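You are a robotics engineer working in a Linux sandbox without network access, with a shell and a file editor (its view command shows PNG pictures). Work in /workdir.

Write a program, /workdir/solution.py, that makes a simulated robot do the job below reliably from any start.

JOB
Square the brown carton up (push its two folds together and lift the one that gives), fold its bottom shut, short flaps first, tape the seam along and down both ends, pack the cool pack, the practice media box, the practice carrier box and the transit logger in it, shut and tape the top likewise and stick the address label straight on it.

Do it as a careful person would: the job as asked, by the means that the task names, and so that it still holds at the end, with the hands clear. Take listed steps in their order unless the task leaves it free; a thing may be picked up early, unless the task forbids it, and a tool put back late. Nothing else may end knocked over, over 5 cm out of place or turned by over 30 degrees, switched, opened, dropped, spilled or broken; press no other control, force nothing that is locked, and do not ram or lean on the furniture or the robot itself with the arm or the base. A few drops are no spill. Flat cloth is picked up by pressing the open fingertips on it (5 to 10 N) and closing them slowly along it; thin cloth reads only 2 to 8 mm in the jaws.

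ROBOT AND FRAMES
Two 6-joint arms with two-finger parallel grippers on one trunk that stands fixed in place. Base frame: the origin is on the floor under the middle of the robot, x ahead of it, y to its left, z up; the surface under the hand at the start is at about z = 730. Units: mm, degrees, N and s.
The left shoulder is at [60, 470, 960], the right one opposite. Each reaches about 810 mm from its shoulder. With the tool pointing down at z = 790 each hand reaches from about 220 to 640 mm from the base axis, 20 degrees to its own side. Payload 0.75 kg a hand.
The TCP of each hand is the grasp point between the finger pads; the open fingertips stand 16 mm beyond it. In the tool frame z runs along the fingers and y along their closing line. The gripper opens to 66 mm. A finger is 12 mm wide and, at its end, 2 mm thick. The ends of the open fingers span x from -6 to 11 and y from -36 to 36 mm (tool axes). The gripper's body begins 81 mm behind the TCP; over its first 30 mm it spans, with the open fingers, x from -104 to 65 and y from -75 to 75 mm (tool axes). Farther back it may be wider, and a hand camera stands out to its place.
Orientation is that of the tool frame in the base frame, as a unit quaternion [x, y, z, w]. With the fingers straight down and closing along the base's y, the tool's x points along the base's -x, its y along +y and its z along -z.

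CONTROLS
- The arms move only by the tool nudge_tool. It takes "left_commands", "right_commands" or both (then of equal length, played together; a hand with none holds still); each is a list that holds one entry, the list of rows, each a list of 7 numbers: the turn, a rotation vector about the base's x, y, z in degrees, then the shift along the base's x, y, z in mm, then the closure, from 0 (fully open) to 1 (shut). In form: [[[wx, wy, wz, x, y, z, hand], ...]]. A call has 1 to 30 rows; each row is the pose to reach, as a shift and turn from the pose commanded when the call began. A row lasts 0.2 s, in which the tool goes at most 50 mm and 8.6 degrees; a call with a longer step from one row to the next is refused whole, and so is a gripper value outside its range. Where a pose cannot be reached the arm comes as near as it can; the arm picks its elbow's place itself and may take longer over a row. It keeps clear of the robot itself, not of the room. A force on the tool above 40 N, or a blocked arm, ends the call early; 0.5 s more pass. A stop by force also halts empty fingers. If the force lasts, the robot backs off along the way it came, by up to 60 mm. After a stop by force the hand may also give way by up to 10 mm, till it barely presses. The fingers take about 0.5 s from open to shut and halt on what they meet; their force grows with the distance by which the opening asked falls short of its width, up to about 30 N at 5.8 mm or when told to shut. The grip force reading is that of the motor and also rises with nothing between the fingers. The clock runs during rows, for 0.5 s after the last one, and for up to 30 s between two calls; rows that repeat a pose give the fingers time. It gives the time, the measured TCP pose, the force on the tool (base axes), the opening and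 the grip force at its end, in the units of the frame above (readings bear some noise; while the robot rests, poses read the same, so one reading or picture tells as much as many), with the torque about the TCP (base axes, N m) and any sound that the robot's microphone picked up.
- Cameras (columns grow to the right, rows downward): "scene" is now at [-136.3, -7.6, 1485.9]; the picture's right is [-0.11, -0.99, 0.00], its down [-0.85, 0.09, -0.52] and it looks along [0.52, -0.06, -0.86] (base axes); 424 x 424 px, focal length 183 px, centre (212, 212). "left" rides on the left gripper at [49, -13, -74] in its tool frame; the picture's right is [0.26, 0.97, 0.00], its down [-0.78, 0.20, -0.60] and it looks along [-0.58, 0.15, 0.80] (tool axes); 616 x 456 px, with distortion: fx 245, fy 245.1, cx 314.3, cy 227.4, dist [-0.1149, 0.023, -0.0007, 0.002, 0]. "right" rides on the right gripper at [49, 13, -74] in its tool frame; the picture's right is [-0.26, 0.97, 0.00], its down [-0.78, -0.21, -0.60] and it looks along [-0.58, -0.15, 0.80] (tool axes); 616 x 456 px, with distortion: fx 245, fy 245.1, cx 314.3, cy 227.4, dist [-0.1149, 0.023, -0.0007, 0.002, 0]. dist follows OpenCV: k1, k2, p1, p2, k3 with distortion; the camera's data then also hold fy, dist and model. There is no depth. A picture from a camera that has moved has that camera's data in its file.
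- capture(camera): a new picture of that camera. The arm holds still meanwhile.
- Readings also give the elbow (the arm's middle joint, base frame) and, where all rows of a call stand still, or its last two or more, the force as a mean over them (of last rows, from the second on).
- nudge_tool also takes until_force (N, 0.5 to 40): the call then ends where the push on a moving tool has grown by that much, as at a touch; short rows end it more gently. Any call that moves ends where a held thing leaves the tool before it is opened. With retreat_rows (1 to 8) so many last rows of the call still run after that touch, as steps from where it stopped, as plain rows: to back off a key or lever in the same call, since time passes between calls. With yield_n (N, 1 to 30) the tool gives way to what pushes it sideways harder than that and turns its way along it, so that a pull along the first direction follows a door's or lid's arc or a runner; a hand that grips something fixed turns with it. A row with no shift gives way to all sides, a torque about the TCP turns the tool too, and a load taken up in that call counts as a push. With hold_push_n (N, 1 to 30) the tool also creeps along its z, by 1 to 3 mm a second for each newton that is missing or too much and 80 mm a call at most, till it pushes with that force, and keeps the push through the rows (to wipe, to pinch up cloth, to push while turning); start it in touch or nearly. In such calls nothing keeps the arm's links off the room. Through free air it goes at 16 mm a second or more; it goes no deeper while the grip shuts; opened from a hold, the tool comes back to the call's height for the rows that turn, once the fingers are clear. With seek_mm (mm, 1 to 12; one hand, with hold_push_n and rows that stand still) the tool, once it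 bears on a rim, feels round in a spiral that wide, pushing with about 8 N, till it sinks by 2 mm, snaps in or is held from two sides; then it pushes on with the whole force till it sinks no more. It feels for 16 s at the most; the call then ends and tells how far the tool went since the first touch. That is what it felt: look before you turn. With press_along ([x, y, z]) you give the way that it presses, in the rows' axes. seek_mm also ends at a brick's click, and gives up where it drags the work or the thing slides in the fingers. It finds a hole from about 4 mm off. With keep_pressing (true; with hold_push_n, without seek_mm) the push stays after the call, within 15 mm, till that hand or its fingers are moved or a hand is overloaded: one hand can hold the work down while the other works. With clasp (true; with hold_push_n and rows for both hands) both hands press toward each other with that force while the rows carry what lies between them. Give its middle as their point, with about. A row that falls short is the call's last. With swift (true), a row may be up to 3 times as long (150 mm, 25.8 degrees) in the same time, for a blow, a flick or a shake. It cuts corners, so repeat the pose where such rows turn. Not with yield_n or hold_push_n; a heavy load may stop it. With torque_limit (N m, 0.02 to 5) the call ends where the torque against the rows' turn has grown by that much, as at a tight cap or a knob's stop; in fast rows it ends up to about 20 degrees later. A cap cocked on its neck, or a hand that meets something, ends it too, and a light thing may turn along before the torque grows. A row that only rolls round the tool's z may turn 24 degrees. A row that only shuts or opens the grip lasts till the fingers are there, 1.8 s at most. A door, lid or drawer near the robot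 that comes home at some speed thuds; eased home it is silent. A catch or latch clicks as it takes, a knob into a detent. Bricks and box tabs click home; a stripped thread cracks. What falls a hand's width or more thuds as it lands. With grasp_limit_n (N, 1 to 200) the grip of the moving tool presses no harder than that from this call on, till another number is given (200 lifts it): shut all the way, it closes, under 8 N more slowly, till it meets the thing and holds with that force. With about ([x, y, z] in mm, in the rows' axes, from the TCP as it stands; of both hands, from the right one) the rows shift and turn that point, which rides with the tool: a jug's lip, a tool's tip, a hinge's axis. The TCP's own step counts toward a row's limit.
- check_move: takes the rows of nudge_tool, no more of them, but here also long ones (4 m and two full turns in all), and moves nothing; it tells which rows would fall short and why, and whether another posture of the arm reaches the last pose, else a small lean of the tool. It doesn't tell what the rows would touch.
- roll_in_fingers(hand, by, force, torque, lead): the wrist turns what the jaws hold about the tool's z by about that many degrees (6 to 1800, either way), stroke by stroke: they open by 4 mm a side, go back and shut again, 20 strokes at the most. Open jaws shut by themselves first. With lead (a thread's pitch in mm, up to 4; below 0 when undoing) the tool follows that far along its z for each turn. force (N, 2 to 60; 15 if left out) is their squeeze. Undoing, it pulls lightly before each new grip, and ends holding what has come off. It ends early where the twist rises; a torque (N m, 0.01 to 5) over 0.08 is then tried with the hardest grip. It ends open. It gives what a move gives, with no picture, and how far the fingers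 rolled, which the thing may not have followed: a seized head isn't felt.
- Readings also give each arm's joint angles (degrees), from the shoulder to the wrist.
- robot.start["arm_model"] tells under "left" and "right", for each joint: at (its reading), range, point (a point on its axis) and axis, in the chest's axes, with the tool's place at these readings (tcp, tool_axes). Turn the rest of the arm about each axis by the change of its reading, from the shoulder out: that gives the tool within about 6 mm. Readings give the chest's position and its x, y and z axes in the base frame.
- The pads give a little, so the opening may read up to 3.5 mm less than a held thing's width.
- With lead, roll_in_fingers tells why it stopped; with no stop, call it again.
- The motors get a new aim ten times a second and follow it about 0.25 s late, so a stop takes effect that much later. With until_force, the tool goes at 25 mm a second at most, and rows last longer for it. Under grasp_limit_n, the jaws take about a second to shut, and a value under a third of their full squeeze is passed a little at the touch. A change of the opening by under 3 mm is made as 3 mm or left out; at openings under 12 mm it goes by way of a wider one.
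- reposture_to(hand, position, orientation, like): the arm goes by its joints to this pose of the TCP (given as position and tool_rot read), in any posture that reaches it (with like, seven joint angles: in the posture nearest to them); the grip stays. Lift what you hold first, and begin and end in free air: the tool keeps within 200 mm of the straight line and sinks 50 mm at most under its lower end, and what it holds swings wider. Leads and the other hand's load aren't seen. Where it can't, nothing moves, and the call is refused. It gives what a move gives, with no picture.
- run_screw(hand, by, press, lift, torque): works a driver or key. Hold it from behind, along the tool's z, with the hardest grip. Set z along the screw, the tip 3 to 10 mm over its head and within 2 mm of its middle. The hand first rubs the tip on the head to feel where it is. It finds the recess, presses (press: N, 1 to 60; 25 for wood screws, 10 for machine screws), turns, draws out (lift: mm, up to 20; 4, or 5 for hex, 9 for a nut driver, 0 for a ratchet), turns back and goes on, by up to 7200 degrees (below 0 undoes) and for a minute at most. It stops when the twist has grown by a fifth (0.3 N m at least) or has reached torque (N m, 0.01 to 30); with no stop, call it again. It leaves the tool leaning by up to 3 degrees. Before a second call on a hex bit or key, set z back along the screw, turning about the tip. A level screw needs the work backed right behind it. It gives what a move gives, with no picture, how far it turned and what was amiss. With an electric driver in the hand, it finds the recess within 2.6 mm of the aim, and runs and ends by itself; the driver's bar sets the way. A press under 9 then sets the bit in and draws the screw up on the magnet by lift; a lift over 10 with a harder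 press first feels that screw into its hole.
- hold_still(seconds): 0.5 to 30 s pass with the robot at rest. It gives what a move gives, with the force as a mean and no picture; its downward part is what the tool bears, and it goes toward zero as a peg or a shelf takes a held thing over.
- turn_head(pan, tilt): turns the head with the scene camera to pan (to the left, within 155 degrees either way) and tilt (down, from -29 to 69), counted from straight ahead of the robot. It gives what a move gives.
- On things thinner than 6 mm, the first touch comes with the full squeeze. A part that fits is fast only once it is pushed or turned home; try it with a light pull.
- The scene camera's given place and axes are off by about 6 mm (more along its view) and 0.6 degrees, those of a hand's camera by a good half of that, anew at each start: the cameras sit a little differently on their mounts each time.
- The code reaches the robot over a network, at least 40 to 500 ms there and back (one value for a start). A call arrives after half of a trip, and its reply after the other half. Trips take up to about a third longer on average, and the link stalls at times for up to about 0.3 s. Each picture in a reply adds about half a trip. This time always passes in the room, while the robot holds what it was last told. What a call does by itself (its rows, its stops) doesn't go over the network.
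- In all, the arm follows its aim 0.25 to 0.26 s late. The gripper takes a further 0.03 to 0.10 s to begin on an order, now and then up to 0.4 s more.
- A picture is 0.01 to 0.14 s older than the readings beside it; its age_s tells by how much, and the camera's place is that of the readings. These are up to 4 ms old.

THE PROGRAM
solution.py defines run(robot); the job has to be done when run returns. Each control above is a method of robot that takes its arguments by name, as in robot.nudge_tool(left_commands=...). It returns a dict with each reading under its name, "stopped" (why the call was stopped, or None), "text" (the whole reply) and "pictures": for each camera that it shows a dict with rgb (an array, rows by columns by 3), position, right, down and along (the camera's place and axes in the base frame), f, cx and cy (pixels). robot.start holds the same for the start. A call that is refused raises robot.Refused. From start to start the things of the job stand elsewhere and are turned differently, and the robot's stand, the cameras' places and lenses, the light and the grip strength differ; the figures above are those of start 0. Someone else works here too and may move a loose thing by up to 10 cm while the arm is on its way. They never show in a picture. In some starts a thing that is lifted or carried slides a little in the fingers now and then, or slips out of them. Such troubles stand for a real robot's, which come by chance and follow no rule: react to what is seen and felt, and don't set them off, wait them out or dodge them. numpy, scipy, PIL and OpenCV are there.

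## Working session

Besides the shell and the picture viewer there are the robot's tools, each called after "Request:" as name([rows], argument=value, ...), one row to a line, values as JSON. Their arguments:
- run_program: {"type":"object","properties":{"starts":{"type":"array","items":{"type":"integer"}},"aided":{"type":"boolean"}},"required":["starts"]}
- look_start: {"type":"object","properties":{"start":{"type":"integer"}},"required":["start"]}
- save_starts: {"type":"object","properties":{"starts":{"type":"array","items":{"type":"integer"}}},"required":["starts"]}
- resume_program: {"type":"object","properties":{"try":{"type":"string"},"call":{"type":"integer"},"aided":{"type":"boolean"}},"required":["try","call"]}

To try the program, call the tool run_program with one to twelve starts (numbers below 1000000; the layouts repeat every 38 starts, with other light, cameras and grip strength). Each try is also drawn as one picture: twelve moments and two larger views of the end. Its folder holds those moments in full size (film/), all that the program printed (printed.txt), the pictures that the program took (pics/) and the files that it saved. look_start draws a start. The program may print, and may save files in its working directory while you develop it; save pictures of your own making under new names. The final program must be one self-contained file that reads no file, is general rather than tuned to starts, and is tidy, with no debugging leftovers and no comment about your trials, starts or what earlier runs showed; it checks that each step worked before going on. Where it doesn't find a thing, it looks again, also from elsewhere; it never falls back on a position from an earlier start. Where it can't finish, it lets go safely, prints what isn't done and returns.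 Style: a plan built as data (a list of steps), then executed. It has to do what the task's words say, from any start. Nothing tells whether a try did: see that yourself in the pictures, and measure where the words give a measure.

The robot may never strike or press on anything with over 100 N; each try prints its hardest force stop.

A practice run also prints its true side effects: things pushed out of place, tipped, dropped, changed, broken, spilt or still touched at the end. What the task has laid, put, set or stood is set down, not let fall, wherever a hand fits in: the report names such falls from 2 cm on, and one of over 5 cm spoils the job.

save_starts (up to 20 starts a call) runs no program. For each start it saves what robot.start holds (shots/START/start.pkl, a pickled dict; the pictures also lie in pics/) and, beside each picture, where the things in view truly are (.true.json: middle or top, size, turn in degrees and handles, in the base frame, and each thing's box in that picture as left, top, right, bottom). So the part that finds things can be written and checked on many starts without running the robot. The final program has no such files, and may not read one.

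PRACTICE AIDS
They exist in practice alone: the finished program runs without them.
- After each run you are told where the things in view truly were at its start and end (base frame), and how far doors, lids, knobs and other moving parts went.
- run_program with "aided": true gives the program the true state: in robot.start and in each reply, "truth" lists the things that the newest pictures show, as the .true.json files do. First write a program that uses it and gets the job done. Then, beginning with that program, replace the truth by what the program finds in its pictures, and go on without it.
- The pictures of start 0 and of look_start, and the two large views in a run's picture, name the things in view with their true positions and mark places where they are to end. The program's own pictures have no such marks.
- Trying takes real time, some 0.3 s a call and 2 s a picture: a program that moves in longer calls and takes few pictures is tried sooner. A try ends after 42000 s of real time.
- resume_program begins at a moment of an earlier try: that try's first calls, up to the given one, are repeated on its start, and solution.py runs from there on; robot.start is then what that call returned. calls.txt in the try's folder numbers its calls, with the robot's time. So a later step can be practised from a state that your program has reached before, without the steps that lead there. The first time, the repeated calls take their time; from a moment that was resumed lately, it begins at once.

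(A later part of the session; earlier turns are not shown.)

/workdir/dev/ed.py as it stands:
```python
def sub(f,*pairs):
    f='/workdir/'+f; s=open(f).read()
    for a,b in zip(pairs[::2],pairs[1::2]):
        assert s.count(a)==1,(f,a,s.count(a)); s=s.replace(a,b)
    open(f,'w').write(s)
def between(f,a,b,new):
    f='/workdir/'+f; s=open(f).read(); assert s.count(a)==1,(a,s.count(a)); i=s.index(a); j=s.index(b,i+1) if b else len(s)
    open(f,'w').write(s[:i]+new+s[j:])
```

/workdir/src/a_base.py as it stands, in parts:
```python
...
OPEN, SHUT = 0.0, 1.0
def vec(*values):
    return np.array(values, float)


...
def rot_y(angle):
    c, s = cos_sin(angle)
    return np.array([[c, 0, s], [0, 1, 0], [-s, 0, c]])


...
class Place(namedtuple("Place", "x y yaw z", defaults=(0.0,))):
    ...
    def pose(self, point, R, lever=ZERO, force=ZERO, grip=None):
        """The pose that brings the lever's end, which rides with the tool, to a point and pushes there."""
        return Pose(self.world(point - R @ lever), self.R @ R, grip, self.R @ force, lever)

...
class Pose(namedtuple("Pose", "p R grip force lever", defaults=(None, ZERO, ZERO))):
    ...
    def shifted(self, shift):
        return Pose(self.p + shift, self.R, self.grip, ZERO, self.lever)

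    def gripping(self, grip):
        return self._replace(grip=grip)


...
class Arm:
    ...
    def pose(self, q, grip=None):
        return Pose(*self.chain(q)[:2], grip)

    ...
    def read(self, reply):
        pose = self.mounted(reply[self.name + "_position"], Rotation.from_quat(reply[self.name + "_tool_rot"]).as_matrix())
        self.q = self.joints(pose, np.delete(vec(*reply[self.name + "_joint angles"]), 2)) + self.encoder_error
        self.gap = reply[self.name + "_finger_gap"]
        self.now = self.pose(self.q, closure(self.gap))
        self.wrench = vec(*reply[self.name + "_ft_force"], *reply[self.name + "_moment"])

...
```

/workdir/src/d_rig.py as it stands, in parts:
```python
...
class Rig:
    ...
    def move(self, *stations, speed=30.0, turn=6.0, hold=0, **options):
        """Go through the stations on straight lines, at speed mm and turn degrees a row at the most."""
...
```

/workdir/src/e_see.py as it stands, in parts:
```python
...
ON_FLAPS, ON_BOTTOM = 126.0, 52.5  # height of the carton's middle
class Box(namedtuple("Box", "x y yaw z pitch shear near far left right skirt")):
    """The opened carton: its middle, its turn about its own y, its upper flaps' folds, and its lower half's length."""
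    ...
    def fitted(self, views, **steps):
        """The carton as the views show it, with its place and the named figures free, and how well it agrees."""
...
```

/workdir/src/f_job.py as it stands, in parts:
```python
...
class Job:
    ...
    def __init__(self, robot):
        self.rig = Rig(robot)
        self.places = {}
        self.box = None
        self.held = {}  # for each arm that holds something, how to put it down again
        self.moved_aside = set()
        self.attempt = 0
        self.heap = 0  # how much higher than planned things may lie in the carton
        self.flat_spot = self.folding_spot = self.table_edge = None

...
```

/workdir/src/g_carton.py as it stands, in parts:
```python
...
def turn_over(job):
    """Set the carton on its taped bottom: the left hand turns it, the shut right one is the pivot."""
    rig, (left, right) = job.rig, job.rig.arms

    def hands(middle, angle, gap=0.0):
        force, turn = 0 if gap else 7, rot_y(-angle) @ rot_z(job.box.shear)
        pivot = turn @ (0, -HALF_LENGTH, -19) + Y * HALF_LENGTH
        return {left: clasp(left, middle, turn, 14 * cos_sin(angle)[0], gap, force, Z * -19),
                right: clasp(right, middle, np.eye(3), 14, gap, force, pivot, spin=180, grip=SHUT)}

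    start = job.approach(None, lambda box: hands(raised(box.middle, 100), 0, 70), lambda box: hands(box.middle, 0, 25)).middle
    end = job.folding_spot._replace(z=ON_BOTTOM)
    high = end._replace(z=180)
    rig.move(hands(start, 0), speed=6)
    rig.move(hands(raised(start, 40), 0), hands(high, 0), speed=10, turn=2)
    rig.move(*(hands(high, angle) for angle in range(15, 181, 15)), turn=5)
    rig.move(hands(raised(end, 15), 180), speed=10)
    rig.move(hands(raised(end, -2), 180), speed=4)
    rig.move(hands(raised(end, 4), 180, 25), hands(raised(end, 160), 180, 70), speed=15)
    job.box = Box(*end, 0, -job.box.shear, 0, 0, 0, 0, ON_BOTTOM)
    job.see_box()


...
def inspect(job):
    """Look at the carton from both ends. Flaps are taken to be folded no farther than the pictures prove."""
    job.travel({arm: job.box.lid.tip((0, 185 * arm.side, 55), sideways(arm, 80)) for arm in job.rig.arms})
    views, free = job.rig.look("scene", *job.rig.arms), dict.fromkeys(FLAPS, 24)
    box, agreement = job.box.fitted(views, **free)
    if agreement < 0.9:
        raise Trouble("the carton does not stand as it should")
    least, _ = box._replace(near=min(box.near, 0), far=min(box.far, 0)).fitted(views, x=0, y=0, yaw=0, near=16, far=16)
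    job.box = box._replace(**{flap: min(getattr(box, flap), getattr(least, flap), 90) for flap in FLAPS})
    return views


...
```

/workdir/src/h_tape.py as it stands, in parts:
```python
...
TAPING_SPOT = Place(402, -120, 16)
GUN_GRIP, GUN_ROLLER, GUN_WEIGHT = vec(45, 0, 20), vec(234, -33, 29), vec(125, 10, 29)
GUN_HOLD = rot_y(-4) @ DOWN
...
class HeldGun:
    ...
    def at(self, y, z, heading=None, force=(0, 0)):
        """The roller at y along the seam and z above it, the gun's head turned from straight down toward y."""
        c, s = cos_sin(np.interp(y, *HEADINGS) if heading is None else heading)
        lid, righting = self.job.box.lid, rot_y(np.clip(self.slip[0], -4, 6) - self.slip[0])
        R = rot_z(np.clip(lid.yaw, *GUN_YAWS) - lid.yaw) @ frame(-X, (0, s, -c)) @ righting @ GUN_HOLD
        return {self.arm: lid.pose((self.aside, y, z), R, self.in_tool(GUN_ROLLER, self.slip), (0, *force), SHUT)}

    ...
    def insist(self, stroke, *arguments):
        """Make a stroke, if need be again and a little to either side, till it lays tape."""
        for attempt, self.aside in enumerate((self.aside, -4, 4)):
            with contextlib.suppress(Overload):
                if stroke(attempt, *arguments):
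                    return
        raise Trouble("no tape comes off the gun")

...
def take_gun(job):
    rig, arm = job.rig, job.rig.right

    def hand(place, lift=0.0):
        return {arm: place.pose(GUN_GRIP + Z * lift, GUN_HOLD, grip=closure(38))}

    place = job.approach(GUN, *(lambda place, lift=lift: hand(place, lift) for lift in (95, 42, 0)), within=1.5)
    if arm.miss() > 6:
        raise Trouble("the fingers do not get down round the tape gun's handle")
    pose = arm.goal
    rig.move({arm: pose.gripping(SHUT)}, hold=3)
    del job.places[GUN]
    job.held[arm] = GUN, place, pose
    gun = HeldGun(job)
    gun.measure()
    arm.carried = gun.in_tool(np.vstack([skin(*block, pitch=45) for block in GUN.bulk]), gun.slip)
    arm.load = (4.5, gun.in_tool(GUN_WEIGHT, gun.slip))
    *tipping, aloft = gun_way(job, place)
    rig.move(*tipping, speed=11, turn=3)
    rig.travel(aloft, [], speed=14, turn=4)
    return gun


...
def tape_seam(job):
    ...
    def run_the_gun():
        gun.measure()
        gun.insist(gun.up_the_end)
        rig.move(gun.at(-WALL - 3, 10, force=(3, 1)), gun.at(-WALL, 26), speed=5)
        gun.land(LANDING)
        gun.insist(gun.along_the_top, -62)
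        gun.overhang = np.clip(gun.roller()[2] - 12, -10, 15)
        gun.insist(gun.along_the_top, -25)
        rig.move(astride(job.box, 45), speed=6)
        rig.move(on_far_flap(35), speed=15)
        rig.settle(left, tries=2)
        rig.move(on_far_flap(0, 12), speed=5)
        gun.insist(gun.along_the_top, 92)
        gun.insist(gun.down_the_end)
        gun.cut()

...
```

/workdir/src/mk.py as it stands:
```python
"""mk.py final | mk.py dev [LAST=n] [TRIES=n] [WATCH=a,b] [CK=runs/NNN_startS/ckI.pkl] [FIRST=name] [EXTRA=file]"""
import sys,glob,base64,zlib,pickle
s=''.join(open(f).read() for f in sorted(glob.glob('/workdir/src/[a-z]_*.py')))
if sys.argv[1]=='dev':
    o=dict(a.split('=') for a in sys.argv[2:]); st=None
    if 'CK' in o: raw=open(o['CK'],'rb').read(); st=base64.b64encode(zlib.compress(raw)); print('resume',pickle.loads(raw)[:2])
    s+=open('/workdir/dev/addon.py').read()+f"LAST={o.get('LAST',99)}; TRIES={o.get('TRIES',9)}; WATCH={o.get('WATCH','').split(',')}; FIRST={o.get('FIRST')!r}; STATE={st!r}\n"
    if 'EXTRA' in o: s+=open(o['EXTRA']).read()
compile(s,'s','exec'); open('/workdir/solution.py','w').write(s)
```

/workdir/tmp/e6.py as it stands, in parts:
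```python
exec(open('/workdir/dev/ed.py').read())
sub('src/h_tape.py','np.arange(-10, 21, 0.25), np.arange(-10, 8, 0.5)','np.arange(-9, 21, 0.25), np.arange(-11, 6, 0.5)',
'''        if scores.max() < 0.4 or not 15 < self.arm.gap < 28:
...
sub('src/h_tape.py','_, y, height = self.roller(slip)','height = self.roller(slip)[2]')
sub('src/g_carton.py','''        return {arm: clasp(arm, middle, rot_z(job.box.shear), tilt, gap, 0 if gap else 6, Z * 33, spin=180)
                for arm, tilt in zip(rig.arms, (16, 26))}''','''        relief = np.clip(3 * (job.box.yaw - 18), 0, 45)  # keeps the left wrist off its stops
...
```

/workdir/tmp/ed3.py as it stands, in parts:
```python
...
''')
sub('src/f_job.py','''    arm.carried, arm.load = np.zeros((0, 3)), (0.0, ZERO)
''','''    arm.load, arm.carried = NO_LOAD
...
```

```bash
cd /workdir && cat > tmp/e1.py <<'EOF'
exec(open('dev/ed.py').read())
sub('src/h_tape.py','vec(45, 0, 20), vec(234','vec(45, 0, 17), vec(234',
'for lift in (95, 42, 0)), within=1.5)','for lift in (98, 45, 5)), within=1.5)',
'''    pose = arm.goal
    rig.move({arm: pose.gripping(SHUT)}, hold=3)
''','''    pose = arm.goal.shifted(Z * -5)
    rig.move({arm: pose._replace(force=Z * -3.5)}, speed=3, hold=1)  # the fingertips feel the table
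    rig.move({arm: arm.goal.gripping(SHUT)}, hold=3)
''',
'rot_y(np.clip(self.slip[0], -4, 6) - self.slip[0])','rot_y(np.clip(self.slip[0], -1, 6) - self.slip[0])',
'''        gun.insist(gun.along_the_top, -25)
''','''        gun.insist(gun.along_the_top, -25)
        job.taped = True
''')
sub('src/f_job.py','''        self.attempt = 0
''','''        self.attempt = 0
        self.taped = False  # whether tape holds the upper flaps shut
''')
sub('src/g_carton.py','''    least, _ = box._replace(near=min(box.near, 0), far=min(box.far, 0)).fitted(views, x=0, y=0, yaw=0, near=16, far=16)
''','''    upright = box._replace(near=min(box.near, 0), far=min(box.far, 0))
    least = box if job.taped else upright.fitted(views, x=0, y=0, yaw=0, near=16, far=16)[0]
''','''    job.box = Box(*end, 0, -job.box.shear, 0, 0, 0, 0, ON_BOTTOM)
''','''    job.box, job.taped = Box(*end, 0, -job.box.shear, 0, 0, 0, 0, ON_BOTTOM), False
''')
EOF
python3 tmp/e1.py; cat dev/dry_more.py | head -60; cat dev/addon.py
```

```text
import os
d=eval(os.environ.get('D','0,0,0')); TAPING_SPOT=Place(TAPING_SPOT.x+d[0],TAPING_SPOT.y+d[1],TAPING_SPOT.yaw+d[2])

bare_spots=lambda *a:[]

see_label=lambda j:[0,0]
fit=lambda *a,**k:(None,0)

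if os.environ.get('LAB'):
    def prep(job): job.box=Box(*TAPING_SPOT[:3],ON_BOTTOM,0,0,90,90,90,90,ON_BOTTOM); [job.places.pop(t) for t in (FLAT,*ITEMS)]
    PLAN[1:-3]=[Step('prep',prep)]
def _m(s,**k): s.slip=(float(os.environ.get('SLIP',0)),0)
HeldGun.measure=_m
HeldGun.seen_slip=lambda s:(s.slip[0],-5)
HeldGun.lay=lambda s,*a,**k:s.rig.move(*a,**k) or True
if os.environ.get('DBG'):
    _r=Dry.route
    def route(s,arm,end,ob):
        w=_r(s,arm,end,ob)
        if len(arm.carried)>20:
            print(); print([np.round(q) for q in w])
            for q in np.linspace(w[0],w[-1],8): P=arm.surface(arm.pose(q)); print(np.round(arm.pose(q).p),round(np.degrees(np.arccos(-arm.pose(q).R[2,2])))+4,[round(b.gap(P)) for b in [STAND_PLATE,TABLE_TOP,*ob] if b.gap(P)<90],round(ob[-1].gap(P)),end='; ')
        return w
    Dry.route=route


# ======== DEV ADD-ON
import pickle,time,sys,base64,zlib
np.set_printoptions(precision=1,suppress=True,linewidth=220,legacy='1.21')
def I(v): return '['+' '.join('%d'%round(x) for x in np.ravel(v))+']'
def log(*a):
    with open('log.txt','a') as f: print(*a,file=f)
def caller():
    f=sys._getframe(2)
    while f.f_code.co_name in('travel','approach','park','<lambda>','wrapped','move','settle','find','see_box','lay','<dictcomp>','<listcomp>'): f=f.f_back
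    return f.f_code.co_name,f.f_lineno
def true_box(T):
    th=[180-t['now'] if 'back' in n else t['now'] for n,t in T.items() if n.endswith('wall')]; th=th[0] if th else 90
    c,s=cos_sin(th); M={'front':vec(0,75*c,-75*s-1.75),'back':vec(0,-75*c,75*s+1.75),'left':vec(0,110+1.75*s,1.75*c),'right':vec(0,-110-1.75*s,-1.75*c)}; A=[];B=[]
    for n,t in T.items():
        w=n.split()
        if n=='brown carton': A.append(M['front']); B.append(t['centre'])
        elif w[-1]=='wall': A.append(M[w[2]]); B.append(t['centre'])
        elif w[-1]=='flap': A.append(M[w[2]]+X*(1 if w[3]=='top' else -1)*(50.75 if w[2] in('front','back') else 47)); B.append(t['pivot'])
    if len(A)<3: return '?'
    A=np.array(A);B=SPY.mine(np.array(B,float)); R=Rotation.align_vectors(B-B.mean(0),A-A.mean(0))[0].as_matrix(); O=B.mean(0)-R@A.mean(0)-Z*TABLE
    fl=' '.join(''.join(w[0] for w in n.split()[2:4])+'%d'%t['now'] for n,t in sorted(T.items(),key=lambda a:a[0].split()[::-1]) if 'flap' in n and abs(t['now'])>2.5)
    yaw=bearing(-R[0,1],R[1,1]); u=rot_z(-yaw)@R[:,0]
    return f"T{I((*O[:2],yaw,O[2]))} p{bearing(-u[2],u[0]):.0f} r{R[2,1]*57.3:.0f} s{th-90:.0f} {fl}"
def true_place(thing,T,raw=False):
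    n={GUN:'blue tape gun',FLAT:'brown carton'}.get(thing,thing.name); t=T.get(n)
    if not t: return None
    p=vec(*(t['handles'][0] if thing is GUN else t['centre'])); yaw=t['yaw']+90*(thing in(LABEL,FLAT))
    return p if raw else vec(*SPY.mine(p)[:2],yaw+SPY.yaw,p[2]-TABLE,t['tilt'])
class Spy:
    def __init__(s,robot): s.r=robot; s.start=robot.start; s.Refused=robot.Refused; s.n=0; s.T={}; s.all={}; s.yaw=0; s.shift=ZERO; s.clock=0
    def mine(s,p): return p@rot_z(s.yaw).T+s.shift
    def __getattr__(s,name):
        def call(**k):
            s.n+=1; o=getattr(s.r,name)(**k)
            if name=='capture': s.T.update({t['name']:t for t in o.get('truth',[])}); s.all.update(s.T)
            else: s.T={}; s.clock=o.get('clock',0)
            if o.get('stopped'): log('  STOP',s.n,o['stopped'][:400])
            for l in o['text'].splitlines():
                if 'short' in l: log('  SHORT',s.n,l[:10],l[50:170])
            return o
        return call
def note(rig,kind):
    fn,line=caller(); job=JOB; F=job.box.rim if job.box and not job.box.pitch and fn not in('pick','take_gun') else job.places.get(FLAT,ROOM) if fn in('buckle','slide_flat') else ROOM
    heard=rig.heard[HEARD[0]:] if len(rig.heard)>=HEARD[0] else rig.heard; HEARD[0]=len(rig.heard); n=SPY.n; extra=''
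    if fn in WATCH and kind=='m':
        SPY.capture(camera='scene'); extra=true_box(SPY.T)
        for a,h in job.held.items():
            t=true_place(h[0],SPY.T); extra+=' held'+I(t) if t is not None else ''
            if h[0] is GUN and t is not None:
                t=SPY.T['blue tape gun']; o,c=(SPY.mine(vec(*p)) for p in (t['handles'][0],t['centre'])); G=a.now.R@GUN_HOLD.T; w=np.degrees(np.cross(unit((93,17.5,0)),unit((c-o)@G)))
                extra='R'+I(job.box.lid.local(c+G@rotation(w)@vec(141,-50.5,0)))+'w'+I(w[1:])+' '+extra
    if GUNS and job.held.get(rig.right,[0])[0] is GUN and job.box: extra='roller'+I(GUNS[-1].roller())+' '+extra
    log(n,'%.0f'%SPY.clock,kind,f'{fn}:{line}',*[a.name[0]+I(F.local(a.now.tip))+'e'+I((a.now.tip-a.goal.tip)@F.R)+('g%.0f'%a.gap if a.gap<64 else '')+('F'+I(a.wrench[:3]) if norm(a.wrench[:3])>22 else '')+('b'+I(a.bias*10) if abs(a.bias[1:3]).max()>.6 else '') for a in rig.arms],heard.strip(),extra)
def wrap(cls,name,after):
    f=getattr(cls,name)
    def wrapped(s,*a,**k):
        r=f(s,*a,**k); after(s,r,*a); return r
    setattr(cls,name,wrapped)
HEARD=[0]; GUNS=[]; JOB=SPY=None
wrap(Rig,'move',lambda s,r,*a:note(s,'m')); wrap(Rig,'travel',lambda s,r,*a:note(s,'t')); wrap(Rig,'settle',lambda s,r,*a:note(s,'s'))
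wrap(Job,'find',lambda s,r,t,*a:log('  find',t.name,I(r[:3]),*['T'+I(p) for p in [true_place(t,SPY.T)] if p is not None]))
wrap(Box,'fitted',lambda s,r,*a:log('  box',I(r[0][:4]),'s%.0f'%r[0].shear,I(r[0][6:10]),'%.2f'%r[1],true_box(SPY.T)))
wrap(HeldGun,'__init__',lambda s,r,*a:GUNS.append(s))
def gun_truth(s,r,*a):
    t=SPY.T.get('blue tape gun'); out=''
    if t:
        o,c=(GUN_HOLD@s.arm.now.R.T@(SPY.mine(vec(*p))-s.arm.now.p) for p in (t['handles'][0],t['centre'])); w=np.degrees(np.cross(unit((93,17.5,0)),unit(c-o))); out='T'+I((*(o+rotation(w)@vec(46,0,0)),*w[1:]))
    log('  gun',vec(*r),I(GUN_HOLD@s.in_tool(GUN_ROLLER,r)-GUN_ROLLER+GUN_GRIP),out)
wrap(HeldGun,'seen_slip',gun_truth)
_lab=see_label
def see_label(job):
    g=label_spot(job.box)
    try: r=_lab(job); log('  label',r); return r
    finally: t=true_place(LABEL,SPY.T); t is None or log('   true',I(g.local(vec(*t[:2],t[3]+TABLE))),'%.1f'%(t[2]-g.yaw),t[4])
_bare=bare_spots
def bare_spots(*a): r=_bare(*a); log('  bare',r); return r
def keep(rig,views,*a):
    with open('views.pkl','ab') as f:
        for k,v in enumerate(views): pickle.dump((SPY.n-len(views)+1+k,v.camera.name,v.camera.white,v.p,v.R,v.K,v.dist,v.camera.arm and tuple(v.camera.arm.now),dict(SPY.T),SPY.yaw,SPY.shift,JOB.box and tuple(JOB.box),caller()),f)
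wrap(Rig,'look',keep)
THINGS={t.name:t for t in (*ITEMS,GUN,LABEL,FLAT)}
def flat(o):
    if isinstance(o,Thing): return ('thing',o.name)
    if isinstance(o,Arm): return ('arm',o.name)
    if isinstance(o,dict): return ('dict',[(flat(k),flat(v)) for k,v in o.items()])
    if isinstance(o,(tuple,list,set)): return (type(o).__name__,[flat(x) for x in o])
    return ('raw',o)
def grow(o):
    k,v=o
    if k=='raw': return v
    if k=='thing': return THINGS[v]
    if k=='arm': return getattr(JOB.rig,v)
    if k=='dict': return {grow(a):grow(b) for a,b in v}
    v=[grow(x) for x in v]; return {'tuple':tuple,'list':list,'set':set}[k](v) if k in('tuple','list','set') else globals()[k](*v)
def holders(): return [JOB,*JOB.rig.arms,*JOB.rig.cameras.values()]
def run(robot):
    global JOB,SPY
    SPY=Spy(robot); JOB=job=Job(SPY); t0=time.time(); first=0
    if STATE:
        name,SPY.n,SPY.yaw,SPY.shift,state=pickle.loads(zlib.decompress(base64.b64decode(STATE))); first=[s.name for s in PLAN].index(FIRST or name)
        for h,d in zip(holders(),state): vars(h).update(grow(d))
    for i,step in list(enumerate(PLAN+[Step('end',None)]))[first:]:
        if i>first:
            job.rig.read(SPY.hold_still(seconds=.5))
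            pickle.dump((step.name,SPY.n,SPY.yaw,SPY.shift,[flat({k:v for k,v in vars(h).items() if k!='rig'}) for h in holders()]),open(f'ck{i}.pkl','wb'))
        log('==',i,step.name,'call',SPY.n,'clock %.0f'%SPY.clock,time.strftime('%T'))
        if i>LAST or not step.action: break
        def action(*a):
            try: return step.action(*a)
            except Trouble as t: log('!!',t); raise
            except Exception: import traceback; log('!!',traceback.format_exc()); raise
        if not perform(job,step._replace(action=action,tries=min(step.tries,TRIES))): print('GAVE UP at',i); break
        if i==0 and SPY.all:
            P=[(true_place(t,SPY.all,1),p) for t,p in job.places.items()]; A=np.array([a[:2] for a,p in P if a is not None]); B=np.array([p[:2] for a,p in P if a is not None]); a,b=A-A.mean(0),B-B.mean(0)
            SPY.yaw=bearing((a[:,0]*b[:,1]-a[:,1]*b[:,0]).sum(),(a*b).sum()); SPY.shift=vec(*B.mean(0),0)-rot_z(SPY.yaw)@vec(*A.mean(0),0)
            log('frame',SPY.yaw,SPY.shift,*[t.name[-11:]+I(p[:3])+I(p[:2]-true_place(t,SPY.all)[:2]) for t,p in job.places.items() if true_place(t,SPY.all) is not None])
```

```bash
cd /workdir && SLIP=-10 timeout 500 python3 dev/dry.py "[3]" 2>&1 | cut -c1-170 | tail -40
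```

```text
3 910; 
fold_far_flap:339 l elbow 3:36 n1
fold_far_flap:340 l elbow 3:41 n1
fold_far_flap:342 l elbow 3:48 n1
fold_far_flap:347 l elbow 3:49 n1
fold_near_flap:372 l elbow 3:44 n1
inspect:244 l elbow 3:46 n1
tape_seam:242 l elbow 3:49 n1
take_gun:183 r level 3:-99 n1
take_gun:183 r margin 3:2 n1
take_gun:184 r margin 3:2 n1
take_gun:184 r level 3:-49 n1
put_back:193 r level 3:-49 n1
put_back:193 r margin 3:2 n1
put_back:194 r level 3:-99 n1
turn_over:224 r tape 3:2 n1
turn_over:227 r tape 3:2 n1
spread_flaps:273 l box 3:6 n1
spread_flaps:273 r box 3:6 n1
pack:247 l elbow 3:48 n1
pack:249 l elbow 3:49 n1
set_down:180 l box 3:3 n1
pack:252 l elbow 3:48 n1
set_down:178 l box 3:7 n1
set_down:183 l box 3:5 n1
set_down:184 l box 3:7 n1
set_down:184 l elbow 3:51 n1
fold_near_flap:371 r box 3:6 n1
slide_box:206 r tape 3:2 n1
slide_box:207 r tape 3:2 n1
take_label:56 r address 3:3 n1
```

```bash
cd /workdir && python3 src/mk.py dev WATCH=up_the_end,down_the_end,cut,withdraw,stick_label && df -h /workdir | tail -1 && du -sh runs
```

```text
/dev/vda        252G  3.6G   78G   5% /
2.1G	runs
```

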